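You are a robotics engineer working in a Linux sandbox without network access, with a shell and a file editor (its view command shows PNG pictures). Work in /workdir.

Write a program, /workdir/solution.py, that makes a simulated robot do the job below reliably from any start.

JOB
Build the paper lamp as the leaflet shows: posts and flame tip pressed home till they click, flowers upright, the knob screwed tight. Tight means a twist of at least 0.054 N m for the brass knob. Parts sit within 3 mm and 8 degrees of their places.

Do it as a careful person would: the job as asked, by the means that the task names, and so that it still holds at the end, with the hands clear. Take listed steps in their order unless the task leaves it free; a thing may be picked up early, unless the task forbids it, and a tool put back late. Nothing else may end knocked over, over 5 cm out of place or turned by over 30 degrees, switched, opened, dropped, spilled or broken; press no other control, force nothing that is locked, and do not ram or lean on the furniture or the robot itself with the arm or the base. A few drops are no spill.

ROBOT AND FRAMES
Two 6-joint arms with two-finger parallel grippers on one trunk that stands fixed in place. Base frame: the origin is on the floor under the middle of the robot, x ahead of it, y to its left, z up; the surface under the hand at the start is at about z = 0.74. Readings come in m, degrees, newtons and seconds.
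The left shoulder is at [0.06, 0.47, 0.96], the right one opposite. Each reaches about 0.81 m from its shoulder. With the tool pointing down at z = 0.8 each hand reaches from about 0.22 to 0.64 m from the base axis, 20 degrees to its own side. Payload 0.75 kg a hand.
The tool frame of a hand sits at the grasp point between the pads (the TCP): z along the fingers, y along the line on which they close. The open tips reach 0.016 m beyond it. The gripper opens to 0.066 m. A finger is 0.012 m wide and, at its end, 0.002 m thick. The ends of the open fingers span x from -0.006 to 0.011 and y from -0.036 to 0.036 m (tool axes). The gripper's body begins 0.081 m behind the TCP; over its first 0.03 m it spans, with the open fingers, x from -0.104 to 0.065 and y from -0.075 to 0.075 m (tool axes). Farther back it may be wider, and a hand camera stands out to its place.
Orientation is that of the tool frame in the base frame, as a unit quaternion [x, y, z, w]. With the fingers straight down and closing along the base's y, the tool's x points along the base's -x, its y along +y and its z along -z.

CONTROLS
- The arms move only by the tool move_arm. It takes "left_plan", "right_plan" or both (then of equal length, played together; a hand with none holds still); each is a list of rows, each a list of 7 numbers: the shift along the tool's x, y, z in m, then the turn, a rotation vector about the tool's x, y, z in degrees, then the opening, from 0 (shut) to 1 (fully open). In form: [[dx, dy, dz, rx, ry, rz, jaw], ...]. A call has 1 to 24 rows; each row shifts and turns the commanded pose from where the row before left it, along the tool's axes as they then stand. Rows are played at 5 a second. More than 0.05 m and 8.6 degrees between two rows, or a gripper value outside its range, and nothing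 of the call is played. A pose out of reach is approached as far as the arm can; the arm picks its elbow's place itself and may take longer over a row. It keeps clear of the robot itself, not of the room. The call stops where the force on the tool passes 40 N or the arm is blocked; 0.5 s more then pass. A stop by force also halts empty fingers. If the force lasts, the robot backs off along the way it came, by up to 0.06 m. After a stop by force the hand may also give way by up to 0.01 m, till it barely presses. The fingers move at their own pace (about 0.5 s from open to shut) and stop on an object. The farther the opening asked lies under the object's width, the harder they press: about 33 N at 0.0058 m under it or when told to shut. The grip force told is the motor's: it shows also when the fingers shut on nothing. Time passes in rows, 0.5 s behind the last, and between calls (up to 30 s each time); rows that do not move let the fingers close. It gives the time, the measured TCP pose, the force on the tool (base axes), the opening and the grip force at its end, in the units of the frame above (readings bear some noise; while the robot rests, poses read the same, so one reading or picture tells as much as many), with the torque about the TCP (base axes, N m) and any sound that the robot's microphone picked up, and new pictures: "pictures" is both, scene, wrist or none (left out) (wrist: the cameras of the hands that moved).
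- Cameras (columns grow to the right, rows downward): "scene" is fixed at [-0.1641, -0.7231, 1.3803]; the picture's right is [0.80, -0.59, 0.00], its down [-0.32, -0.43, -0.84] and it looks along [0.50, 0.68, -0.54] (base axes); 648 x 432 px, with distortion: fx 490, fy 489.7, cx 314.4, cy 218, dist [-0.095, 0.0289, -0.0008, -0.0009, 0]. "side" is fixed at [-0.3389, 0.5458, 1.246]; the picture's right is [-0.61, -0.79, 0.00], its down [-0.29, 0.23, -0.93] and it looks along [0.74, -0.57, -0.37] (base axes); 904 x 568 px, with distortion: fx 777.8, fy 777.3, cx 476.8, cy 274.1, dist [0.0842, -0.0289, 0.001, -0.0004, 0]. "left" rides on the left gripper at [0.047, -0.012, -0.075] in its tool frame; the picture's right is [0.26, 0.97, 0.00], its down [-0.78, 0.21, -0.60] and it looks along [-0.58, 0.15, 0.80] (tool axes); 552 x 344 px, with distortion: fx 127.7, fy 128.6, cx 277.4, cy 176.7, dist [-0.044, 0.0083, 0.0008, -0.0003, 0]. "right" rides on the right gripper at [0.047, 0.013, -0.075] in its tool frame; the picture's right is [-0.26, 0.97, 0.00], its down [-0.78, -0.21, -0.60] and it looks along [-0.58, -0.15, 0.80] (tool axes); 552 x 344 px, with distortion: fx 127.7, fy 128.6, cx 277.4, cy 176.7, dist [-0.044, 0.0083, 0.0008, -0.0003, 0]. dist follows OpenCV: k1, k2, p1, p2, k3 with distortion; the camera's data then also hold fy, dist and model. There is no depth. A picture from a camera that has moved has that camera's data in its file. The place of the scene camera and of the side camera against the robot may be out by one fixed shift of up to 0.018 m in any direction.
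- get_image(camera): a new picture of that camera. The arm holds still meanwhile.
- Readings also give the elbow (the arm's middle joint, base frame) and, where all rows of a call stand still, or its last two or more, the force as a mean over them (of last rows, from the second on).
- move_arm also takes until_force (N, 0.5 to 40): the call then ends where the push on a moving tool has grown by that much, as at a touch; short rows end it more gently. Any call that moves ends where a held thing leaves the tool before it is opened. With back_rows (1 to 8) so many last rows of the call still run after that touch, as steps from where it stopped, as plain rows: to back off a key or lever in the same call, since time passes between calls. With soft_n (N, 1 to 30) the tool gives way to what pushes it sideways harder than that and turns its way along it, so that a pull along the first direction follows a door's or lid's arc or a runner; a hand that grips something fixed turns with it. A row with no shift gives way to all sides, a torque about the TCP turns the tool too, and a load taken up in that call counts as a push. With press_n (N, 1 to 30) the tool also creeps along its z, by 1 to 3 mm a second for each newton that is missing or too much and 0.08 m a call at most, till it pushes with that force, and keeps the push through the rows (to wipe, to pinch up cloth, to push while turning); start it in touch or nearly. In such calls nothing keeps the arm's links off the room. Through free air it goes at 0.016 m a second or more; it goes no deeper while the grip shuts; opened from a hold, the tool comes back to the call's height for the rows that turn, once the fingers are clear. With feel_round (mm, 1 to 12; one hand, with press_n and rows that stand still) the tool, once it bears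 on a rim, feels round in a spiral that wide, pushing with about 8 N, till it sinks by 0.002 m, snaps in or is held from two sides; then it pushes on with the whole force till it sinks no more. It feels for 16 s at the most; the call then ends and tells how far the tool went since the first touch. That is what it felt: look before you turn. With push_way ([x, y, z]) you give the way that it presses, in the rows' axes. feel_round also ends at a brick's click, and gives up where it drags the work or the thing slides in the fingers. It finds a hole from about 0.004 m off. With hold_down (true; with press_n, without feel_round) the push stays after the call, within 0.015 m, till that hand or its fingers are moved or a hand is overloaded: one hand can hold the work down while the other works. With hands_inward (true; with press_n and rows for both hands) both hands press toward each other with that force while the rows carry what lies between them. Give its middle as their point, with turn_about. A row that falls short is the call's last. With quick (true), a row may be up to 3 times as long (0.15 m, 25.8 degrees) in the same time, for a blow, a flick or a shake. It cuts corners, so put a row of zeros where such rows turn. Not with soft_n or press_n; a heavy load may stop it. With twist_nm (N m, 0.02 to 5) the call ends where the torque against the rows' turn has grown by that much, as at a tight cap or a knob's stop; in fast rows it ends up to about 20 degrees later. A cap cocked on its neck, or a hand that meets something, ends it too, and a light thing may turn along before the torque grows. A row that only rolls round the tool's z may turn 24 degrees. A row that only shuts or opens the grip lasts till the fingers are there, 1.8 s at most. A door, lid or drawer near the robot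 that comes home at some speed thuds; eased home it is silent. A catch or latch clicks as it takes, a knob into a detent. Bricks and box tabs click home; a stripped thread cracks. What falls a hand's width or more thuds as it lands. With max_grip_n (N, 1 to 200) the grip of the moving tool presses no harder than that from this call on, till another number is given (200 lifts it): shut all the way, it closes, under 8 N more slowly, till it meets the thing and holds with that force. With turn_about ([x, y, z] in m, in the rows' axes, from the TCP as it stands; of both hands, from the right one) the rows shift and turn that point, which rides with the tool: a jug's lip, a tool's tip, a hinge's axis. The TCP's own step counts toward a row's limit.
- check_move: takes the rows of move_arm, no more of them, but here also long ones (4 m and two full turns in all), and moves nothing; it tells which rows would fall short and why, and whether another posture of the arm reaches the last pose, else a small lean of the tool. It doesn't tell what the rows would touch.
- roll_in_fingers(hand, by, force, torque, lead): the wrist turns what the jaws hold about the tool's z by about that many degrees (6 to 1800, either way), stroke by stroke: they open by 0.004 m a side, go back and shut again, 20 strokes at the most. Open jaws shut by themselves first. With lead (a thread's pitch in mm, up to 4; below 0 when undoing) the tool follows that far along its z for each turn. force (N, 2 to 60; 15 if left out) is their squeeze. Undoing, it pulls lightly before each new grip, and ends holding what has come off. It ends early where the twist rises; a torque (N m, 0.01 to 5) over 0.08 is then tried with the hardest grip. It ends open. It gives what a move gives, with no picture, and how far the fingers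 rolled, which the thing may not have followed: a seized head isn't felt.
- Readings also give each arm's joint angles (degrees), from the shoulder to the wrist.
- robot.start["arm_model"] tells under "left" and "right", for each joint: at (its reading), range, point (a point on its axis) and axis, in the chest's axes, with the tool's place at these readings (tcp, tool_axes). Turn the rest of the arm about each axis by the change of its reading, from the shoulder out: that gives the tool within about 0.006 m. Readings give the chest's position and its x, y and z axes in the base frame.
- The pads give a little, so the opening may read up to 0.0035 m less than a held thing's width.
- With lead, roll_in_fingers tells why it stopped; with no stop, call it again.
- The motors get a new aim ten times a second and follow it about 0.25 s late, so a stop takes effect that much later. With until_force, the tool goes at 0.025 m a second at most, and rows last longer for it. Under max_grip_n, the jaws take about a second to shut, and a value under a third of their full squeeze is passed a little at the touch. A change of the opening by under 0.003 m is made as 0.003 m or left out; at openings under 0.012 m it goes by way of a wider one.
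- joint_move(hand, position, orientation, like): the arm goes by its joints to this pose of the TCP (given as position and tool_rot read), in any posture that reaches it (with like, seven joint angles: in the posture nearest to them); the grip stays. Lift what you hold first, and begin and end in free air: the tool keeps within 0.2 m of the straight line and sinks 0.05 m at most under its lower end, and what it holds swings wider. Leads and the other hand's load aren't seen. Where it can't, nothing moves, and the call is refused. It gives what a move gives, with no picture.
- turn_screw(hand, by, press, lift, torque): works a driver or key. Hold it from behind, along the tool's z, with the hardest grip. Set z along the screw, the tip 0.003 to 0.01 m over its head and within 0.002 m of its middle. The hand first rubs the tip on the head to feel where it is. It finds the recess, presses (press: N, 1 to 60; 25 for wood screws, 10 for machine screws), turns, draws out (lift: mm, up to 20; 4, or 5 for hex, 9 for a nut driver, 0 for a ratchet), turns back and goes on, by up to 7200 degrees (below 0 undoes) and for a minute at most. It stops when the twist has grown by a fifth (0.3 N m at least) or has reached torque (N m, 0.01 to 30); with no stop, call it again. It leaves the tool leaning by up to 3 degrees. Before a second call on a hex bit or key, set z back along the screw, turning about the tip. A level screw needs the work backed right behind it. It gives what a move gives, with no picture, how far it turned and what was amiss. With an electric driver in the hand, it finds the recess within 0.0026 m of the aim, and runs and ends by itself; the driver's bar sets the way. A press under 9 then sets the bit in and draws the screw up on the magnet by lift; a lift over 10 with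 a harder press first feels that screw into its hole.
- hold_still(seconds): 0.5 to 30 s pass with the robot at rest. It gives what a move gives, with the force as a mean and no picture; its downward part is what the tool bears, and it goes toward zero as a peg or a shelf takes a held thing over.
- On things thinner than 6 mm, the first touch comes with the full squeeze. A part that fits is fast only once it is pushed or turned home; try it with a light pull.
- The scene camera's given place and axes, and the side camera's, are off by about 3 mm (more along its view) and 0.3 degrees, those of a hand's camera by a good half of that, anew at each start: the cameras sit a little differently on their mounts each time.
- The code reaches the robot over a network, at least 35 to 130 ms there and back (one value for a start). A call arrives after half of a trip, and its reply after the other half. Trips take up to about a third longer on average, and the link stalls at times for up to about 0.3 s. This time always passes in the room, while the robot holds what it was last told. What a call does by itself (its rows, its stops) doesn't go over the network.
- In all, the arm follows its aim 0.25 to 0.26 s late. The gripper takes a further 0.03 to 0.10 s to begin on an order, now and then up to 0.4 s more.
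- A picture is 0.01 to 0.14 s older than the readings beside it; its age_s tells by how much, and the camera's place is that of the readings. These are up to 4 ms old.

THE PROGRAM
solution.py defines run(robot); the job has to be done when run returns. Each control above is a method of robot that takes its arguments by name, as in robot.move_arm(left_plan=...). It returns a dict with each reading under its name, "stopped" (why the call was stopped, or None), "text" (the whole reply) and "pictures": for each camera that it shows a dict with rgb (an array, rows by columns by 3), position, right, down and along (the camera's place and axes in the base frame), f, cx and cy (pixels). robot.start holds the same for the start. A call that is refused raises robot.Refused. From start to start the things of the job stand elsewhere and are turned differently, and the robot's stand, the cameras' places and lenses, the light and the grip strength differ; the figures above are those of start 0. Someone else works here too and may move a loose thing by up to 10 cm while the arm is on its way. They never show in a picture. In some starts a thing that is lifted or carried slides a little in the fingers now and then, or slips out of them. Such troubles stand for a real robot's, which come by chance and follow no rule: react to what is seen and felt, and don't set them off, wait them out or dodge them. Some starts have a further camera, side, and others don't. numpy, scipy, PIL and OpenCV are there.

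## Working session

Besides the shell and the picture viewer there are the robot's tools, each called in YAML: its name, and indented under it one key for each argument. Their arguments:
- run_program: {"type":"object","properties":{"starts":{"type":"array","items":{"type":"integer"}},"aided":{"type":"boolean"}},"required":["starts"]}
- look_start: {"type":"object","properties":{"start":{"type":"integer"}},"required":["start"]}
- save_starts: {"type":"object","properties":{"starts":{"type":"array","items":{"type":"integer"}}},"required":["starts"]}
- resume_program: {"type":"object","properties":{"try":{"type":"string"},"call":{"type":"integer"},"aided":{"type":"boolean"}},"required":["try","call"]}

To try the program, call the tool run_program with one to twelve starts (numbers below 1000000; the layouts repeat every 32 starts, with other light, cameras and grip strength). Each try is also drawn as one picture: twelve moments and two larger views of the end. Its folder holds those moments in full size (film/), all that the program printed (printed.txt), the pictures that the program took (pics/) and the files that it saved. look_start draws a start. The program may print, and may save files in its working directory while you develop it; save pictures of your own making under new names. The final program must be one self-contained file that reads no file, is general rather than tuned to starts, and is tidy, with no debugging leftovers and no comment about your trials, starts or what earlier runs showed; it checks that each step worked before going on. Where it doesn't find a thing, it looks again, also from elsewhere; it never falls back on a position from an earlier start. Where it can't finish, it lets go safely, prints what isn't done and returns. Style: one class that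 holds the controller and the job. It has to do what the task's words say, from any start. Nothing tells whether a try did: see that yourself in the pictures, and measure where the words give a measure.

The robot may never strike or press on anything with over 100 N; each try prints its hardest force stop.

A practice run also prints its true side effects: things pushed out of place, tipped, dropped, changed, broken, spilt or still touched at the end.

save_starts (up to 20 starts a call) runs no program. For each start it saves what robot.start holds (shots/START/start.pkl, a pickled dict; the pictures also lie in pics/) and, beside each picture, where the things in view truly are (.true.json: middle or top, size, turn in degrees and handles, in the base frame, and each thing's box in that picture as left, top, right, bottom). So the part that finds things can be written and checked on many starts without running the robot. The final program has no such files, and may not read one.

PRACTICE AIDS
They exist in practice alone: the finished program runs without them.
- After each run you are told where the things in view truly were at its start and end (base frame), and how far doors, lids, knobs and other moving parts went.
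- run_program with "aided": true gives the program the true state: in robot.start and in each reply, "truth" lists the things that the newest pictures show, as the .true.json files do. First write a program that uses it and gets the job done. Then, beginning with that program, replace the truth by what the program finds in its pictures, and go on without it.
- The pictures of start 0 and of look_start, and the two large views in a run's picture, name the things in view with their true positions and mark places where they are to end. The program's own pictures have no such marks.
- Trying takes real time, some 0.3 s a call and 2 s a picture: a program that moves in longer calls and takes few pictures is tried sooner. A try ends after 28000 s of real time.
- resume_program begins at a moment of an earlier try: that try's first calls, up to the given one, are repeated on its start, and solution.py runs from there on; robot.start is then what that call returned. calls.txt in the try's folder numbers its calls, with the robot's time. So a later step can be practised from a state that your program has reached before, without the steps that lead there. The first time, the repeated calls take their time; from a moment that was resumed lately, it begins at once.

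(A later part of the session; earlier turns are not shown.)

```bash
cd /workdir && cat src/55_find.py src/57_holds.py src/60_arm.py
```

```text
# Finding loose parts: colour tells where to try, edges tell which part it is and how it lies.

def rests(*leans):
    """The turns in which a part can lie, from pairs of a lean in degrees and a count of headings."""
    return [turn(Z * 2 * np.pi * k / count) @ turn(Y * rad(lean)) for lean, count in leans for k in range(count)]


def looks(tint, steady, other=()):
    """A part's colour, the turns in which it may be put down, and the others in which it may be found."""
    return Record(tint=tint, steady=steady, rests=[*steady, *other])


LOOKS = {"candle": looks("pale", rests((0, 1)), rests((90, 8), (-18, 1))),
         "flame": looks("yellow", rests((86, 12)), rests((0, 1))),
         "knob": looks("yellow", rests((0, 1), (68, 8)), rests((180, 1))),
         "lid": looks("dark", rests((0, 48))[:12]),
         "base": looks("dark", rests((0, 48))[:12]),
         "pane": looks("wood", [], [turn(Z * rad(a)) @ turn(X * np.pi / 2) for a in range(0, 180, 10)]),
         "post": looks("dark", rests((90, 36)))}


def tint(view, points, kind):
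    """How far, from 0 to 1, the picture at these points has a part's colour, and how far glare lets that be told."""
    colour = sample(view.soft, project(view, points))
    r, g, b = np.log(colour / view.grey).T
    red, yellow = r - g, g - b
    trust = np.where((colour.min(1) > 225) & (kind != "pale"), 0.1, 1.0)
    return np.clip({"yellow": (yellow - 1.3 * red - 0.1) / 0.15,
                    "wood": (yellow - 0.05) / 0.15,
                    "dark": np.minimum((red - yellow) / 0.05, (red - 0.06) / 0.06),
                    "pale": (b + 0.2 - 3 * np.maximum(red - 0.1, 0) - 2 * np.maximum(yellow - 0.18, 0)
                             + 3 * np.clip(yellow - 0.02, 0, 0.08)) / 0.7}[kind], 0, 1), trust


def resting(shape, rotation, place):
    """The pose of a shape that lies on the mat or the desk with its middle over a place."""
    ground = MAT_Z if (np.abs(place - MAT_MIDDLE) < MAT_HALF).all() else DESK_Z
    middle = rotation @ shape.middle
    return pose([*(place - middle[:2]), ground - (shape.skin @ rotation[2]).min()], rotation)


def middle_of(thing):
    return apply(thing.pose, thing.shape.middle)


def kind_of(thing):
    return thing.name.split()[0]


def others_in(view, thing):
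    return [other for other in view.blockers if other.name != thing.name]


def contrast(views, thing):
    """By how much a thing's outline, where it is thought to be, holds more of its colour than the rim round it."""
    size, local, sums = norm(thing.shape.high - thing.shape.low) / 2 + 0.003, inverse(thing.pose), np.zeros((2, 2))
    disc = np.stack(np.meshgrid(*[np.linspace(-size, size, 30)] * 2), -1).reshape(-1, 2)
    for view in views:
        eye = view.pose[:3, 3]
        points = middle_of(thing) + disc @ np.linalg.svd([middle_of(thing) - eye])[2][1:]
        points = points[unblocked(view, points, others_in(view, thing))]
        inner, outer = (hidden(thing.shape, apply(local, eye), apply(local, 2 * points - eye), grow) for grow in (0, 0.004))
        colour, trust = tint(view, points, LOOKS[kind_of(thing)].tint)
        sums += [[colour[part] @ trust[part], trust[part].sum()] for part in (inner, outer & ~inner)]
    return (sums[:, 0] / (sums[:, 1] + 3)) @ [1, -1]


def fit_part(views, thing, shift, lean):
    """An edge fit of a single part that may be off by this much (m, degrees), with its contrast."""
    spin = lean if kind_of(thing) in ("base", "lid", "post", "pane") else 0
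    fit = fit_edges(views, [thing], leeway(shift, lean, spin, thing.pose[:3, :3]), middle_of(thing))
    fit.contrast = contrast(views, copy_at(thing, fit.pose))
    return fit


def sightings(views, thing, count=4):
    """Fits of a part at the places where the views show most of its colour, best first."""
    look, shape, step = LOOKS[kind_of(thing)], thing.shape, 0.003
    cells = np.stack(np.meshgrid(np.arange(-0.21, 0.095, step), np.arange(-0.53, 0.47, step), indexing="ij"), -1)
    level = MAT_Z + 0.55 * (shape.high - shape.low).min()
    points, total, known = np.c_[cells.reshape(-1, 2), np.full(cells.size // 2, level)], 0.0, 1e-9
    for view in views:
        way = view.pose[:3, 3] - points
        colour, trust = tint(view, points, look.tint)
        weight = trust * unblocked(view, points, others_in(view, thing)) * way[:, 2] ** 4 / norm(way, axis=1) ** 6
        total, known = total + weight * colour, known + weight
    plan, known = ((each.reshape(cells.shape[:2])).astype(np.float32) for each in (total / known, known > 0.3))
    reach = np.arange(-33, 34) * step
    patch = np.stack(np.meshgrid(reach, reach, [0.0], indexing="ij"), -1).reshape(-1, 3)
    answers = []
    for rotation in look.rests:
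        local = inverse(resting(shape, rotation, np.zeros(2)))
        inner = hidden(shape, apply(local, Z * 9), apply(local, patch + Z * DESK_Z)).reshape(67, 67).astype(np.float32)
        outer = cv2.dilate(inner, cv2.getStructuringElement(cv2.MORPH_ELLIPSE, (7, 7))) - inner
        inside, around = (cv2.filter2D(plan * known, -1, mask, borderType=0)
                          / (cv2.filter2D(known, -1, mask, borderType=0) + 0.15 * mask.sum()) for mask in (inner, outer))
        answers.append((inside - around) * (cv2.filter2D(known, -1, inner, borderType=0) > 0.5 * inner.sum()))
    answers, fits, first = np.array(answers), [], np.max(answers)
    for _ in range(count):
        best = answers.max()
        if best < (0.4 * first if fits else 0.06):
            break
        place = cells[np.unravel_index(answers.max(0).argmax(), plan.shape)]
        near = norm(cells - place, axis=-1) < 0.008
        nearest = sorted(views, key=lambda view: norm(view.pose[:3, 3] - [*place, level]) + (
            not unblocked(view, np.array([[*place, level]]), others_in(view, thing))[0]))[:3]
        for k in np.argsort(-answers[:, near].max(1))[:8]:
            if answers[k, near].max() > 0.75 * best:
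                guess = resting(shape, look.rests[k], cells[near][answers[k, near].argmax()])
                fit = fit_part(nearest, copy_at(thing, guess), 0.0035, 9 if shape.high[2] > 0.02 else 3)
                fits.append(fit)
        answers[:, norm(cells - place, axis=-1) < 0.02] = 0
    return sorted(fits, key=lambda fit: -fit.quality * fit.contrast)


# How each part is handled. A hold is a tool pose in the part's frame, listed with how much it is disliked.

def hold(point, tilt, depth):
    """The fingers lean by tilt degrees toward the part's x and reach past the point by depth."""
    return tool_pose(point, 0, tilt) @ pose([-0.004, 0, depth - 0.016])


def handling(width, play, count, holds, lift=0.03, **seating):
    """A way to hold a part: its width there, the room for each open finger, how many turns of it are alike."""
    spins = [pose((0, 0, 0), turn(Z * 2 * np.pi * k / count)) for k in range(count)]
    return Record(width=width, opening=width + 2 * play, spins=spins, holds=holds, lift=lift, **seating)


# A part meets the rim of its seat at one height over its place, is inside at another, and is let go by a third.
HANDLING = {
    "candle": handling(0.038, 0.009, 18, [(abs(t - 35) / 30, hold((0, 0, 0.027), t, 0.009)) for t in (0, 15, 30, 45, 60)],
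                       rim=0.0065, inside=0.0035, rest=0.0, free=0.0, lean=4, lead=0.0012),
    "flame": handling(0.017, 0.0045, 24,
                      [(abs(abs(t) - 52) / 25 + 0.5 * (t < 0) + (depth < 0.003), hold((0, 0, 0.012), t, depth))
                       for depth, tilts in ((0.0045, (35, 50, 65, 78, 95, 120)), (0.0022, (60, 90)))
                       for t in (*tilts, *np.negative(tilts))],
                      rim=0.0085, inside=0.0095, rest=0.006, free=0.0, lean=0, lead=0.0),
    "post": handling(0.016, 0.006, 4, [(abs(t - 55) / 20, hold((0, 0, 0.07), t, 0.005)) for t in (45, 55, 65, 75, 90)],
                     rim=SOCKET_DEPTH, inside=SOCKET_DEPTH - 0.003, rest=0.003, free=0.0, lean=6, lead=0.0017),
    "pane": handling(0.004, 0.007, 2,
                     [(abs(t - 25) / 20, hold((-0.015, 0, 0.124), t, 0.005)) for t in (22, 33, 45, 60)], 0.04,
                     rim=0.132, free=0.025),
    "lid": handling(0.016, 0.005, 4, [(abs(t - 15) / 20, hold((-0.024, 0, 0.0065), t, 0.003)) for t in (0, 15, 30, 45)],
                    rim=0.01, inside=0.007, rest=0.0, free=0.0, lean=0, lead=0.0),
    "knob": handling(0.028, 0.007, 18, [(abs(t) / 30 + 0.5 * (t < 0), hold((0, 0, 0.016), t, 0.007))
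                                        for t in (0, 20, 35, 50, 65, 85, -20, -35, -50, -65, -85)],
                     rim=0.01, inside=0.0083, rest=0.007, free=0.0, lean=0, lead=0.0)}
PRESSING = {
    "post": handling(0.008, 0.009, 4, [(t / 30, hold((0, 0, POST_TOP + 0.0045 + t / 13000), t, 0)) for t in range(0, 76, 15)]),
    "flame": handling(0.014, 0.006, 18, [(t / 30, hold((0, 0, 0.024), t, 0.003)) for t in range(0, 76, 15)])}
PASSING = {
    "post": handling(0.016, 0.006, 4, [(0, hold((0, 0, 0.12), 60, 0.005)), (0.5, hold((0, 0, 0.12), 80, 0.005))]),
    "pane": handling(0.004, 0.007, 2, [(0, hold((-0.031, 0, 0.123), 60, 0.005)), (1, hold((-0.039, 0, 0.11), 80, 0.005))], 0.04)}
ENDWISE = {"flame": handling(0.035, 0.005, 36, [(1, pose(Z * 0.0175, turn(X * rad(a))) @ hold((0, 0, 0), 0, 0.004))
                                                for a in (-90, 90)])}
SEATS = {"candle": [pose(Z * BASE_TOP)],
         "flame": [pose(Z * (BASE_TOP + 0.0418))],
         "post": [pose([*CORNERS[k], BASE_TOP - SOCKET_DEPTH]) for k in (0, 3, 2, 1)],
         "pane": [pose((0, 0, 0), turn(Z * rad(a))) @ pose([0, 0.05, BASE_TOP]) for a in (0, 270, 180, 90)],
         "lid": [pose(Z * 0.154)],
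         "knob": [pose(Z * 0.164)]}
PITCH, TIGHT, SCREWING_GRIP = 0.001, 0.054, 14.0
FINISHED = make_shape([prism(0.132, (0, 0.165)), cylinder(0.006, (0, 0.174))])


class Stuck(Exception):
    """A step cannot be done from here."""


class Unreachable(Stuck):
    """The robot would not play a move; nothing of it was sent."""


class LampBuilder:
    """The controller of both arms and the job. All poses are in the board's frame."""

    def __init__(self, robot):
        self.robot, self.reply, self.random = robot, robot.start, np.random.default_rng(0)
        self.left, self.right = self.arms = [self.make_arm(side) for side in ("left", "right")]
        self.take_readings(robot.start)
        for arm in self.arms:
            self.lose_command(arm)
        self.board, self.things, self.lamp, self.twists = make_thing("board", BOARD, np.eye(4)), [], [], []

    def other(self, arm):
        return self.left if arm is self.right else self.right

    # Calibration: from the motors' readings to the true poses of the camera and the fingers.

    def make_arm(self, side):
        start = self.robot.start
        read = pose(start[side + "_position"], Rotation.from_quat(start[side + "_tool_rot"]).as_matrix())
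        mount = inverse(read) @ make_view(start["pictures"][side]).pose
        spread = np.r_[rad([1.5, 1, 1, 3, 2, 1]), [0.003] * 3, rad([0.5] * 3), 0.03, 0.03, 0.005]
        return Record(side=side, mount=mount, eye=mount.copy(), errors=np.zeros(15), covariance=np.diag(spread ** 2),
                      anchor=None, grey=np.full(3, 128.0), masks={}, jaw=1.0, held=None, grip=None,
                      way=HANDLING["candle"])

    @staticmethod
    def model_camera(arm, q):
        tool = chain(arm.side, q + arm.errors[:6])[0]
        return shifted(tool @ pose(arm.errors[6:9], turn(arm.errors[9:12])) @ arm.mount, arm.errors[12:])

    def model_slope(self, arm, q):
        """How the camera moves with each error: joint offsets, the tool's offset, the robot's place."""
        tool, camera = chain(arm.side, q + arm.errors[:6])[0], self.model_camera(arm, q)
        axes, lever = tool[:3, :3], camera[:3, 3] - arm.errors[12:] - tool[:3, 3]
        slope = np.zeros((6, 15))
        slope[:, :6] = jacobian(arm.side, q + arm.errors[:6], tool[:3, 3] + lever)
        slope[:3, 6:9], slope[:3, 9:12], slope[3:, 9:12] = axes, np.cross(axes.T, lever).T, axes
        slope[:3, 12:] = np.eye(3)
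        return slope

    def camera_at(self, arm, q):
        """The model's camera pose, corrected by the last sighting as far as that was near."""
        camera = self.model_camera(arm, q)
        if arm.anchor is None:
            return camera
        return twisted(camera, arm.anchor[1] * np.exp(-(norm(q - arm.anchor[0]) / 0.5) ** 2))

    def tool(self, arm, q=None):
        return self.camera_at(arm, arm.q if q is None else q) @ inverse(arm.eye)

    def solve(self, arm, tool):
        """The joint readings at which the fingers truly have this pose, or None."""
        ideal = tool @ arm.eye @ inverse(pose(arm.errors[6:9], turn(arm.errors[9:12])) @ arm.mount)
        ideal = shifted(ideal, -arm.errors[12:])
        for _ in range(2):
            q = joints_for(arm.side, ideal)
            if q is None:
                return None
            q = q - arm.errors[:6]
            if not ((q > JOINT_LOW) & (q < JOINT_HIGH)).all():
                return None
            if arm.anchor is None or norm(q - arm.anchor[0]) > 1:
                break
            ideal = twisted(ideal, twist_between(self.tool(arm, q), tool))
        return q

    def learn(self, arm, fit):
        """Adds a true camera pose to the arm's calibration."""
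        q, noise = arm.q.copy(), np.linalg.inv(fit.information + np.eye(6))
        slope, miss = self.model_slope(arm, q), twist_between(self.model_camera(arm, q), fit.pose)
        gain = arm.covariance @ slope.T @ np.linalg.inv(slope @ arm.covariance @ slope.T + MODEL_SCATTER + noise)
        arm.errors = arm.errors + gain @ miss
        arm.covariance = arm.covariance - gain @ slope @ arm.covariance + np.eye(15) * 4e-9
        miss = twist_between(self.model_camera(arm, q), fit.pose)
        arm.anchor = (q, MODEL_SCATTER @ np.linalg.solve(MODEL_SCATTER + noise, miss))

    def listen(self, reply):
        """Puts a click in a reply down to the part in the hand."""
        if any(line.startswith("heard") and ("snap" in line or "click" in line) for line in reply["text"].splitlines()):
            for arm in self.arms:
                if arm.held is not None and self.gap_round(arm.held, arm.held.pose, self.lamp) < 0.005:
                    arm.held.clicked = True
        return reply

    def take_readings(self, reply):
        self.reply = reply
        for arm in self.arms:
            read = pose(reply[arm.side + "_position"], Rotation.from_quat(reply[arm.side + "_tool_rot"]).as_matrix())
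            arm.q = joints_near(arm.side, rad(np.delete(reply[arm.side + "_joint angles"], 2)), read, (1e4, 1e3))
            arm.width, arm.squeeze = reply[arm.side + "_width"], reply[arm.side + "_finger_force"]
            self.carry_along(arm)
        self.listen(reply)

    def carry_along(self, arm):
        if arm.held is not None:
            arm.held.pose = self.tool(arm) @ arm.grip

    # Motion: joint paths with the friction's dead band added, sent as rows.

    @staticmethod
    def lose_command(arm):
        """The robot has set the commanded pose itself: it lies somewhere near the readings."""
        arm.aim = arm.q + dead_band(arm.side, arm.q)[0]
        slope = jacobian(arm.side, arm.q, SHOULDER[arm.side])
        arm.doubt = slope @ slope.T * rad(1.0) ** 2 + np.eye(6) * 1e-5

    @staticmethod
    def track_command(arm, way, moved):
        """Corrects the commanded pose as it is kept here, from where a free move came to rest."""
        middle, half = dead_band(arm.side, arm.q)
        miss = arm.q + middle + way * moved * half - arm.aim
        slope = np.linalg.pinv(jacobian(arm.side, arm.q, SHOULDER[arm.side]))
        at_tool = np.linalg.pinv(jacobian(arm.side, arm.q))
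        noise = at_tool @ MODEL_SCATTER @ at_tool.T + np.diag(np.where(moved, rad(0.06), 3 * half) ** 2)
        arm.doubt = arm.doubt + np.diag([3e-8] * 3 + [1e-7] * 3)
        if miss @ np.linalg.solve(slope @ arm.doubt @ slope.T + noise, miss) > 40:
            arm.doubt = arm.doubt + np.diag([4e-6] * 3 + [2e-5] * 3)
        gain = arm.doubt @ slope.T @ np.linalg.inv(slope @ arm.doubt @ slope.T + noise)
        arm.aim, arm.doubt = arm.aim + slope @ gain @ miss, arm.doubt - gain @ slope @ arm.doubt

    def send(self, arm, aims, opening=None, **options):
        """Plays commanded joint angles, at least a row for each."""
        arm.jaw = arm.jaw if opening is None else float(np.clip(opening / FULL_OPENING, 0, 1))
        rows, last, path = [], chain(arm.side, arm.aim)[0], []
        for begin, end in zip([arm.aim, *aims], aims):
            rates = np.array([jacobian(arm.side, q) @ (end - begin) for q in np.linspace(begin, end, 4)])
            count = int(max(norm(rates[:, :3], axis=1).max() / 0.044, deg(norm(rates[:, 3:], axis=1).max()) / 7.6)) + 1
            for q in np.linspace(begin, end, count + 1)[1:]:
                here = chain(arm.side, q)[0]
                step, last = twist_between(np.eye(4), inverse(last) @ here), here
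                rows.append([*map(float, step[:3]), *map(float, deg(step[3:])), arm.jaw])
                path.append(q)
        for first in range(0, len(rows), 24):
            plan = {arm.side + "_plan": rows[first:first + 24]}
            if len(rows) > 5 and "fall short" in self.robot.check_move(**plan)["text"]:
                raise Unreachable("the %s arm would fall short" % arm.side)
            self.take_readings(self.robot.move_arm(**plan, **options))
            arm.aim = path[first:first + 24][-1]
            if self.reply["stopped"] or "out of reach" in self.reply["text"]:
                self.lose_command(arm)
                raise Stuck("the %s arm stopped: %s" % (arm.side, self.reply["stopped"] or "out of reach"))
            if self.emptied(arm):
                raise Stuck("the %s has slipped out of the fingers" % arm.held.name)

    @staticmethod
    def emptied(arm):
        return arm.held is not None and arm.width < 0.4 * arm.gauge

    def follow(self, arm, path, opening=None, push=None, free=True, **options):
        """Moves through joint readings, leading each joint by its friction; push adds a force (N) at the TCP."""
        aims, last, way, travel = [], arm.q, np.zeros(6), np.zeros(6)
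        for q in path:
            moving = np.abs(q - last) > rad(0.05)
            travel = np.where(moving, np.where(np.sign(q - last) == way, travel, 0) + np.abs(q - last), travel)
            way, last = np.where(moving, np.sign(q - last), way), np.where(moving, q, last)
            middle, half = dead_band(arm.side, q)
            aims.append(q + middle + way * half)
            if push is not None:
                torque = jacobian(arm.side, q)[:3].T @ push
                aims[-1] += torque / STIFFNESS + (way == 0) * np.clip(torque / STIFFNESS, -half, half)
        self.send(arm, aims, opening, **options)
        if free and push is None:
            self.track_command(arm, way, travel > rad(0.3))

    def creep(self, arm, tools, free=True):
        """Follows near tool poses closely: each joint first backs up, so that its friction lies on a known side."""
        path = self.through(arm, tools)
        way, (middle, half) = np.where(path[-1] < path[0], -1, 1), dead_band(arm.side, path[0])
        self.send(arm, [path[0] + middle - way * (half + rad(0.25))] * 3 + [q + middle + way * half for q in path])
        if free:
            self.track_command(arm, way, np.full(6, True))

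    def through(self, arm, tools):
        path = [self.solve(arm, tool) for tool in tools]
        if any(q is None for q in path):
            raise Stuck("a pose is out of reach")
        return path

    def line(self, arm, goal, step=0.02):
        """Joint readings along the straight line to a tool pose."""
        start = self.tool(arm)
        twist = twist_between(start, goal)
        count = int(max(norm(twist[:3]), norm(twist[3:]) * 0.2) / step) + 1
        return self.through(arm, [twisted(start, twist * k / count) for k in range(1, count + 1)])

    def glide(self, arm, goal, step=0.02, **options):
        self.follow(arm, self.line(arm, goal, step), **options)

    def settle(self, arm, goal, tolerance=0.001, tries=4, point=(0, 0, 0)):
        """Moves until the readings put a point of the tool frame within the tolerance of its goal."""
        for _ in range(tries):
            if norm(apply(self.tool(arm), point) - apply(goal, point)) < tolerance:
                return
            self.glide(arm, goal)

    def set_opening(self, arm, opening, **options):
        self.send(arm, [arm.aim], opening, **options)

    # Keeping clear of things.

    def spheres(self, arm, q, opening, loaded=True):
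        tool, origins = self.tool(arm, q), chain(arm.side, q + arm.errors[:6])[2] + arm.errors[12:]
        local = hand_spheres(round(opening, 3))
        if loaded and arm.held is not None:
            points = arm.held.shape.skin
            local = np.vstack([local, np.c_[apply(arm.grip, points), np.zeros(len(points))]])
        forearm = np.c_[np.linspace(origins[2], origins[3], 7), np.full(7, 0.04)]
        return np.vstack([np.c_[apply(tool, local[:, :3]), local[:, 3]], forearm])

    def clearance(self, arm, path, opening=None, ignore=(), alone=False):
        """For each joint reading of a path, the gap between the arm with its load and all else."""
        opening = max(arm.width, arm.jaw * FULL_OPENING) if opening is None else opening
        loaded = not any(arm.held is skipped for skipped in ignore)
        balls = np.array([self.spheres(arm, q, opening, loaded) for q in path])
        own = balls[..., :3] - arm.errors[12:]
        upper = np.array([chain(arm.side, q)[2][2] for q in path])[:, None] - SHOULDER[arm.side]
        along = np.clip(((own - SHOULDER[arm.side]) * upper).sum(-1) / UPPER_ARM ** 2, 0, 1)
        gaps = norm(own - SHOULDER[arm.side] - along[..., None] * upper, axis=-1) - 0.06
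        gaps[:, -7:] = 1
        gaps = np.minimum.reduce([gaps, distance(ROOM, balls[..., :3]), distance(TRUNK, own),
                                  distance(PEDESTAL, own - SHOULDER[arm.side])])
        for thing in (self.board, *self.things):
            if thing.pose is not None and not any(thing is skipped for skipped in (arm.held, *ignore)):
                gaps = np.minimum(gaps, distance(thing.shape, apply(inverse(thing.pose), balls[..., :3])))
        if not alone:
            other = self.other(arm)
            theirs = self.spheres(other, other.q, other.width)
            apart = cdist(balls[..., :3].reshape(-1, 3), theirs[:, :3]) - theirs[:, 3]
            gaps = np.minimum(gaps, apart.min(1).reshape(gaps.shape))
        return (gaps - balls[..., 3]).min(1)

    @staticmethod
    def comfort(q):
        """How far, in degrees, a posture is from a straight elbow, a straight wrist and the joints' ends."""
        return deg(min(q[2] - rad(25), q[4] - rad(12), rad(158) - q[2], *(JOINT_HIGH - q), *(q - JOINT_LOW)[[0, 1, 3, 5]]))

    def travel(self, arm, goal, margin=0.02):
        """Goes to joint readings by the shortest found way that keeps clear of things."""
        ends = np.array([self.tool(arm, q)[:3, 3] for q in (arm.q, goal)])
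        end_gaps = self.clearance(arm, [arm.q, goal])

        def passable(begin, end):
            path = np.linspace(begin, end, int(np.abs(end - begin) @ [0.6, 0.6, 0.5, 0.2, 0.25, 0.15] / 0.025) + 2)
            away = cdist([self.tool(arm, q)[:3, 3] for q in path], ends)
            need = np.minimum(margin, (np.minimum(0.7 * end_gaps, end_gaps - 0.002) + 0.15 * away).min(1))
            return all((self.clearance(arm, path[k::3]) > need[k::3]).all() for k in range(min(3, len(path))))

        def routes():
            """Ways through postures that are tried out from both ends, mostly backward and upward."""
            if passable(arm.q, goal):
                yield [arm.q, goal]
            trees = [[[arm.q]], [[goal]]]
            for attempt in range(400):
                mine, theirs = trees[attempt % 2], trees[1 - attempt % 2]
                route = mine[self.random.integers(len(mine)) if self.random.random() < attempt / 60 else 0]
                back, up = self.random.uniform(0.2, 1, 2) * [0.06, 0.15] * min(1.3, 0.4 + attempt / 15)
                via = self.solve(arm, shifted(self.tool(arm, route[-1]) @ pose(-Z * back), Z * up))
                if via is None or self.comfort(via) < 3 or (attempt > 10 and self.random.random() < 0.5):
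                    via = route[-1] + (theirs[0][0] - route[-1]) * self.random.uniform(0, attempt / 400, 6)
                    via += self.random.normal(size=6) * min(attempt, 40) * 0.005 - np.array([0, 3, 1.5, 0, 0, 0]) * up
                if self.comfort(via) > 3 and passable(route[-1], via):
                    mine.append([*route, via])
                    for rest in sorted(theirs, key=lambda each: norm(each[-1] - via))[:3]:
                        if passable(via, rest[-1]):
                            yield (mine[-1] + rest[::-1])[::1 - 2 * (attempt % 2)]

        for stops in itertools.islice(routes(), 12):
            ease = goal + (stops[-2] - goal) * min(0.5, rad(2) / max(np.abs(stops[-2] - goal).max(), 1e-9))
            with contextlib.suppress(Unreachable):
                return self.follow(arm, [*stops[1:-1], ease, goal])
        raise Stuck("there is no free way for the %s arm" % arm.side)

    def park(self, arm):
        q = joints_for(arm.side, tool_pose([0.24, -0.42 * MIRROR[arm.side], 1.06]))
        if np.abs(q - arm.q).max() > rad(5):
            self.travel(arm, q)
```

```bash
cd /workdir && cat src/70_see.py src/80_handle.py
```

```text
    # Looking.

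    def snap(self, arm):
        """A picture of the hand's camera, with the pose that the calibration gives it."""
        view = make_view(self.listen(self.robot.get_image(camera=arm.side))["pictures"][arm.side])
        arm.q = joints_near(arm.side, arm.q, view.pose @ inverse(arm.mount), (1e4, 1e4))
        opening, other = round(arm.width, 3), self.other(arm)
        if opening not in arm.masks:
            arm.masks[opening] = past_fingers(view, arm.eye, opening)
        view.free, view.pose, view.grey, view.opening = arm.masks[opening], self.camera_at(arm, arm.q), arm.grey, arm.width
        view.blockers = [self.board, make_thing("hand", hand_shape(other.width), self.tool(other), 0.002)]
        return view

    def look(self, arm):
        """A picture whose pose is put right on the mat's grid, which also calibrates the arm."""
        view = self.snap(arm)
        marks, slope = grid_marks(view), self.model_slope(arm, arm.q)
        if arm.anchor is None:
            fit = self.search_grid(arm, view, marks, 11)
        else:
            weight = np.linalg.inv(slope @ arm.covariance @ slope.T + 2 * MODEL_SCATTER)
            fit = fit_grid(marks, view.pose, (view.pose, weight))
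            if fit.share < 0.6:
                fit = max(fit, self.search_grid(arm, view, marks, 3), key=lambda each: each.hits)
        view.sure = fit.hits > 150 and fit.share > 0.55
        if view.sure:
            self.learn(arm, fit)
            view.pose = self.camera_at(arm, arm.q)
            cells = np.floor((fit.points[:, :2] - MAT_MIDDLE) / GRID)
            cells, counts = np.unique(cells, axis=0, return_counts=True)
            middles = (cells[counts > 3] + 0.5) * GRID + MAT_MIDDLE
            if len(middles) > 15:
                middles = project(view, np.c_[middles, np.full(len(middles), MAT_Z)])
                view.grey = arm.grey = np.median(sample(view.soft, middles), axis=0)
        self.carry_along(arm)
        view.blockers += [copy_at(thing, thing.pose) for thing in self.things if thing.pose is not None]
        return view

    def search_grid(self, arm, view, marks, span):
        """Finds the grid from far off; at first sight the board's outline tells which cell is which."""
        fits = [fit_grid(marks, guess) for guess in grid_guesses(marks, view.pose, self.tool(arm)[:3, 3], span)]
        fit = max(fits, key=lambda each: each.hits, default=Record(hits=0, share=0.0))
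        if arm.anchor is None and fit.hits:
            cells = GRID * np.array([(i, j, 0) for i in range(-3, 4) for j in range(-3, 4)])
            likeness = board_likeness(Record(**{**vars(view), "pose": fit.pose}), cells)
            fit = fit_grid(marks, shifted(fit.pose, cells[likeness.argmax()]))
        return fit

    def viewpoint(self, arm, point, span, shun, across, margin=0.025):
        """Joint readings to see a point from this far: unlike the views to shun, from above or slantwise along an axis."""
        sight, found = unit(np.array([-0.26, -0.06 * MIRROR[arm.side], 1.0])), []
        for azimuth, tilt in itertools.product(range(-120, 121, 20), range(-20, 61, 15)):
            axes = tool_pose(point, azimuth, tilt)
            q = self.solve(arm, shifted(axes, -axes[:3, :3] @ (arm.eye[:3, 3] + span * sight)))
            if q is not None and self.comfort(q) > 3:
                way = axes[:3, :3] @ sight
                alike = sum(max(0.0, 1 - norm(way - unit(point - view.pose[:3, 3])) / 0.6) for view in shun)
                apt = way[2] if across is None else 0.7 * way[2] - abs(way @ across)
                found.append((2 * apt + 2 * alike + 0.15 * norm(q - arm.q) - 0.01 * min(self.comfort(q), 25), q))
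        for _, q in sorted(found, key=lambda each: each[0]):
            eye = self.camera_at(arm, q)[:3, 3]
            tall = [thing for thing in self.things if thing.pose is not None and thing is not arm.held
                    and distance(thing.shape, apply(inverse(thing.pose), point)) > 0.004]
            if self.clearance(arm, [q])[0] > margin and not any(
                    hidden(t.shape, apply(inverse(t.pose), eye), apply(inverse(t.pose), [point]), 0.003)[0] for t in tall):
                return q
        return None

    def inspect(self, arm, point, span, shun=(), across=None):
        """A view of a point from about this far, or None where the arm cannot get one."""
        for farther in (1.0, 1.25, 1.6):
            q = self.viewpoint(arm, np.asarray(point, float), span * farther, shun, across)
            if q is not None:
                self.travel(arm, q)
                return self.look(arm)
        return None

    def find_board(self):
        """Places the board roughly, from the first pictures of all cameras."""
        shifts = np.array([(-x, -y, 0) for x in np.arange(0.3, 0.7, 0.02) for y in np.arange(-0.3, 0.3, 0.02)])
        likeness = 0.0
        for name, picture in self.robot.start["pictures"].items():
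            view = make_view(picture)
            if name in MIRROR:
                view.free = past_fingers(view, getattr(self, name).eye, FULL_OPENING)
            likeness = likeness + board_likeness(view, shifts)
        for arm in self.arms:
            arm.errors[12:] = shifts[likeness.argmax()]

    def calibrate(self, arm, points):
        """Looks over the arm's side of the board; the views also show where the camera sits on the hand."""
        views = []
        for point in points:
            view = self.inspect(arm, [*point, MAT_Z], 0.23 if views else 0.27, views[-1:])
            views += [view] if view and view.sure else []
        if len(views) < 2:
            raise Stuck("the %s hand's camera does not find the craft board" % arm.side)
        own = [Record(**{**vars(view), "pose": arm.eye, "free": np.ones_like(view.free), "blockers": []})
               for view in views]
        fit = fit_edges(own, [make_thing("fingers", finger_edges(arm.width), np.eye(4))], leeway(0.002, 0, 0))
        if fit.quality > 0.5:
            arm.eye, arm.masks = inverse(fit.pose) @ arm.eye, {}
        return views

    # Finding parts.

    def nearest_arm(self, point):
        return min(self.arms, key=lambda arm: self.span(arm, point))

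    @staticmethod
    def span(arm, point):
        return norm((point - SHOULDER[arm.side] - arm.errors[12:])[:2])

    def close_views(self, point, count=2, span=0.13):
        arm, views = self.nearest_arm(point), []
        self.make_room(arm)
        for _ in range(count):
            view = self.inspect(arm, point, span, views)
            views += [view] if view else []
        return views

    def make_room(self, arm):
        if self.other(arm).held is None:
            self.park(self.other(arm))

    def confirm(self, thing):
        """Looks closely where a part is thought to lie; True, and its pose made exact, where it is there."""
        size = norm(thing.shape.high - thing.shape.low)
        views = self.close_views(middle_of(thing), 2, 0.11 + 0.4 * size)
        if not views:
            return False
        fit = fit_part(views, thing, 0.003, 8 if size < 0.1 else 2)
        if fit.quality * fit.contrast < 0.3 or fit.quality < 0.6:
            near = [each for each in sightings(views, thing, 2)
                    if norm(apply(each.pose, thing.shape.middle) - middle_of(thing)) < 0.05]
            fit = max([fit, *near], key=lambda each: each.quality * each.contrast)
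        note("confirm", thing.name, fit.quality, fit.contrast, 1e3 * (fit.pose[:3, 3] - thing.pose[:3, 3]))
        if fit.quality < 0.52 or fit.contrast < 0.2:
            return False
        thing.pose, thing.sure = fit.pose, True
        return True

    def search(self, near):
        """Ever more views: round a point, then over the whole board, from near and from farther off."""
        if near is not None:
            yield self.close_views([*near[:2], MAT_Z], 3, 0.2)
        for span, arm in itertools.product((0.2, 0.27), self.arms):
            self.make_room(arm)
            views = []
            for point in SURVEY[arm.side]:
                views += filter(None, [self.inspect(arm, [*point, MAT_Z], span, views[-1:])])
            yield views

    def find(self, thing):
        """Makes sure of where a loose part lies."""
        if thing.pose is not None and self.confirm(thing):
            return
        near, thing.pose = None if thing.pose is None else middle_of(thing), None
        for views in self.search(near):
            for fit in sightings(views, thing)[:2]:
                note("sighting", thing.name, fit.quality, fit.contrast, 1e3 * apply(fit.pose, thing.shape.middle))
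                thing.pose = fit.pose
                if fit.quality * fit.contrast > 0.12 and self.confirm(thing):
                    return
                thing.pose = None
        raise Stuck("the %s is not to be found" % thing.name)

    # Planning how to take and place.

    def stance(self, arm, thing, way, place, grasp, rise, ignore=()):
        """The easiest way for an arm to have this hold on a part at a place, with room to come, go and rise."""
        found = []
        for spin in way.spins:
            tool = place @ spin @ grasp
            path = []
            for each in (shifted(tool, Z * rise), tool, tool @ pose(-Z * 0.04)):
                q = self.solve(arm, each)
                if q is None or self.comfort(q) < 2:
                    break
                path.append(q)
            else:
                ease = min(self.comfort(q) for q in path)
                found.append(Record(cost=max(0, 22 - ease) ** 2 / 200 + 0.1 * (abs(path[1][5]) + abs(path[1][3])),
                                    arm=arm, way=way, spin=spin, grasp=grasp, path=path))
        best = None
        for each in sorted(found, key=lambda each: each.cost):
            if best is None or each.cost < best.cost:
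                gap = self.clearance(arm, each.path, way.opening, [thing, *ignore], alone=True).min()
                each.cost += max(0, 0.006 - gap) * 150
                if gap > 0 and (best is None or each.cost < best.cost):
                    best = each
        return best

    def stances(self, thing, way, place, rise, ignore=()):
        """The stances of both arms for each hold, best first."""
        found = []
        for arm, (dislike, grasp) in itertools.product(self.arms, way.holds):
            stance = self.stance(arm, thing, way, place, grasp, rise, ignore)
            if stance:
                stance.cost += dislike / 2
                found.append(stance)
        return sorted(found, key=lambda each: each.cost)

    @staticmethod
    def best(choices, thing):
        if not choices:
            raise Stuck("the %s is out of reach" % thing.name)
        return choices[0]

    @staticmethod
    def pair(takes, places):
        """The best stances in which one arm both takes a part and places it, or None."""
        pairs = [Record(cost=take.cost + place.cost, take=take, place=place) for take in takes for place in places
                 if take.arm is place.arm and take.grasp is place.grasp]
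        return min(pairs, key=lambda each: each.cost, default=None)

    def at_seat(self, thing, seat):
        way = HANDLING[kind_of(thing)]
        return self.stances(thing, way, shifted(self.lamp[0].pose @ seat, Z * way.free), way.rim + 0.02 - way.free)

    def at_rest(self, thing, ways=HANDLING):
        way = ways.get(kind_of(thing))
        return self.stances(thing, way, thing.pose, way.lift) if way else []

    def route(self, thing, seat):
        """The best way to bring a part to its seat, with one hand or from hand to hand, or None."""
        places = self.at_seat(thing, seat)
        routes = [self.pair(self.at_rest(thing), places)]
        for take in self.at_rest(thing, PASSING):
            routes += [Record(cost=take.cost + place.cost + 0.7, take=take, place=place)
                       for place in places if place.arm is not take.arm]
        return min(filter(None, routes), key=lambda each: each.cost, default=None)

    @staticmethod
    def gap_round(thing, place, others):
        """The gap that a part at this place would leave to the others."""
        points = apply(place, thing.shape.skin)
        return min(distance(other.shape, apply(inverse(other.pose), points)).min()
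                   for other in others if other.pose is not None and other is not thing)

    def free_places(self, thing):
        """Poses in which a part can be put down on the mat, clear of all else, the nearest first."""
        spots = [np.array([x, y]) for x in (-0.115, -0.065, -0.005) for y in np.arange(-0.39, 0.4, 0.06)]
        for spot in sorted(spots, key=lambda spot: norm(spot - middle_of(thing)[:2])):
            for rest in LOOKS[kind_of(thing)].steady:
                place = resting(thing.shape, rest, spot)
                if self.gap_round(thing, place, [self.board, *self.things]) > 0.02:
                    yield place

    def stopover(self, thing, places):
        """A way to move a part to a free place, or None; if possible one that leads on to one of these stances."""
        def there(stances):
            return list(filter(None, (self.stance(each.arm, thing, each.way, place, each.grasp, each.way.lift)
                                      for each in stances)))

        takes, best = self.at_rest(thing)[:4] + self.at_rest(thing, ENDWISE), None
        for count, place in enumerate(self.free_places(thing) if takes and places else []):
            second = self.pair(there(places[:3]), places)
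            onward = second.cost if second else 10 + 30 * self.span(places[0].arm, place[:3, 3])
            first = self.pair(takes, there(takes)) if best is None or onward < best.total else None
            if first and (best is None or onward + first.place.cost < best.total):
                best = Record(**vars(first), goal=place, onward=onward, total=onward + first.place.cost)
            if best and best.total < 1.3 + 0.006 * count:
                break
        return best

    # Taking and letting go.

    def take(self, thing, stance, freedom=None, pivot=None):
        """Grips a part, after a last look at it from just above."""
        arm, way = stance.arm, stance.way
        arm.way = way
        self.set_opening(arm, way.opening)
        self.travel(arm, stance.path[2])
        view = self.look(arm)
        if freedom is None:
            small = norm(thing.shape.high - thing.shape.low) < 0.1
            freedom, pivot = leeway((0.003, 0.003, 0.0005), 1.5 if small else 0.4, 7 if small else 2), middle_of(thing)
        fit = fit_edges([view], [thing], freedom, pivot)
        note("take", thing.name, fit.quality, fit.count, 1e3 * (apply(fit.pose, thing.shape.middle) - middle_of(thing)))
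        thing.sure = False
        if fit.quality < 0.45:
            raise Stuck("the %s is not where it was" % thing.name)
        thing.pose = fit.pose
        tool = thing.pose @ stance.spin @ stance.grasp
        self.glide(arm, tool @ pose(-Z * 0.015))
        self.glide(arm, tool, 0.008)
        self.settle(arm, tool, 0.0015, 3, (0, 0, 0.012))
        self.set_opening(arm, 0.0)
        note("gripped", arm.width, arm.squeeze, 1e3 * twist_between(tool, self.tool(arm))[:3])
        if not way.width - 0.0045 < arm.width < way.width + 0.003 or arm.width < 0.0004:
            self.let_go(arm)
            raise Stuck("the fingers did not get hold of the %s" % thing.name)
        thing.pose = thing.pose @ stance.spin
        grip = inverse(self.tool(arm)) @ thing.pose
        grip[1, 3] -= apply(grip, apply(stance.grasp, (0.004, 0, 0.012)))[1]
        arm.held, arm.grip, arm.taken, arm.gauge = thing, grip, grip, arm.width
        self.expect_load(arm)

    @staticmethod
    def expect_load(arm):
        slope = jacobian(arm.side, arm.q, SHOULDER[arm.side]) @ (jacobian(arm.side, arm.q)[2] / STIFFNESS)
        arm.doubt = arm.doubt + np.outer(slope, slope) * 0.5 ** 2

    def rise(self, arm, height):
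        self.glide(arm, shifted(self.tool(arm), Z * height), 0.012)

    def relax(self, arm):
        self.follow(arm, [arm.q], free=False)

    def let_go(self, arm):
        """Opens the fingers and draws them back."""
        self.relax(arm)
        arm.held = None
        self.set_opening(arm, arm.way.opening, max_grip_n=200)
        self.expect_load(arm)
        self.glide(arm, self.tool(arm) @ pose(-Z * 0.04), 0.012)

    def see_grip(self, arm, views):
        """Measures how the held part sits in the fingers: as it was taken, unless it has clearly slid."""
        thing, tool = arm.held, self.tool(arm)
        thing.pose, pads = tool @ arm.taken, apply(tool, (0.004, 0, 0.011))
        slack = len(views)
        near = fit_edges(views, [thing], slack * leeway((0.0004, 0.0003, 0.0004), (0.4, 0.6), 0.4, tool[:3, :3]), pads)
        wide = near if near.quality > 0.75 else fit_edges(
            views, [thing], leeway((0.003, 0.0005, 0.003), (1, 4), 1, tool[:3, :3]), pads)
        slid = wide.quality > max(0.5, near.quality + 0.22)
        fit = wide if slid else near
        note("grip", near.quality, wide.quality, "SLID" * slid, 1e3 * (inverse(thing.pose) @ fit.pose)[:3, 3])
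        arm.grip = inverse(tool) @ fit.pose if fit.quality > 0.35 else arm.taken
        arm.taken = arm.grip if slid or len(views) > 1 else arm.taken
        self.carry_along(arm)
        return fit

    def pick_up(self, thing, stance):
        self.make_room(stance.arm)
        self.take(thing, stance)
        self.rise(stance.arm, stance.way.lift)
        self.see_grip(stance.arm, [self.look(stance.arm)])

    def hand_over(self, giver, stance):
        """The giver shows its part upright in front of the robot, and the other hand takes it from the far side."""
        thing, taker = giver.held, stance.arm
        meeting = pose(giver.errors[12:] + [0.27, 0, 0.94], turn(Z * MIRROR[giver.side] * np.pi / 2))
        self.park(taker)
        self.travel(giver, self.through(giver, [meeting @ inverse(giver.grip)])[0])
        self.see_grip(giver, [self.look(giver)])
        spin = pose((0, 0, 0), turn(Z * np.pi))
        path = self.through(taker, [thing.pose @ spin @ stance.grasp @ pose(-Z * 0.04)]) * 3
        giver.held = None
        try:
            self.take(thing, Record(arm=taker, way=stance.way, spin=spin, grasp=stance.grasp, path=path))
        except Stuck:
            giver.held = thing
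            raise
        self.let_go(giver)
        self.park(giver)
        self.see_grip(taker, [self.look(taker)])

    def relay(self, thing, route):
        """Moves a part to another place on the mat."""
        note("relay", thing.name, 1e3 * route.goal[:3, 3], route.cost, route.onward)
        self.pick_up(thing, route.take)
        self.put_down(route.take.arm, route.goal @ route.place.spin)
        self.find(thing)

    def put_aside(self, arm):
        """Sets the held part down at the nearest free place that the hand can get to."""
        thing = arm.held
        for place in self.free_places(thing):
            stance = self.stance(arm, thing, arm.way, place, inverse(arm.grip), arm.way.lift)
            if stance:
                return self.put_down(arm, place @ stance.spin)
        raise Stuck("there is no place to put the %s down" % thing.name)

    def put_down(self, arm, place):
        """Sets the held part down gently."""
        self.travel(arm, self.through(arm, [shifted(place, Z * arm.way.lift) @ inverse(arm.grip)])[0])
        self.see_grip(arm, [self.look(arm)])
        self.glide(arm, shifted(place, Z * 0.008) @ inverse(arm.grip), 0.008)
        self.creep(arm, [shifted(place, Z * height) @ inverse(arm.grip) for height in np.linspace(0.008, -0.002, 5)], False)
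        self.let_go(arm)
```

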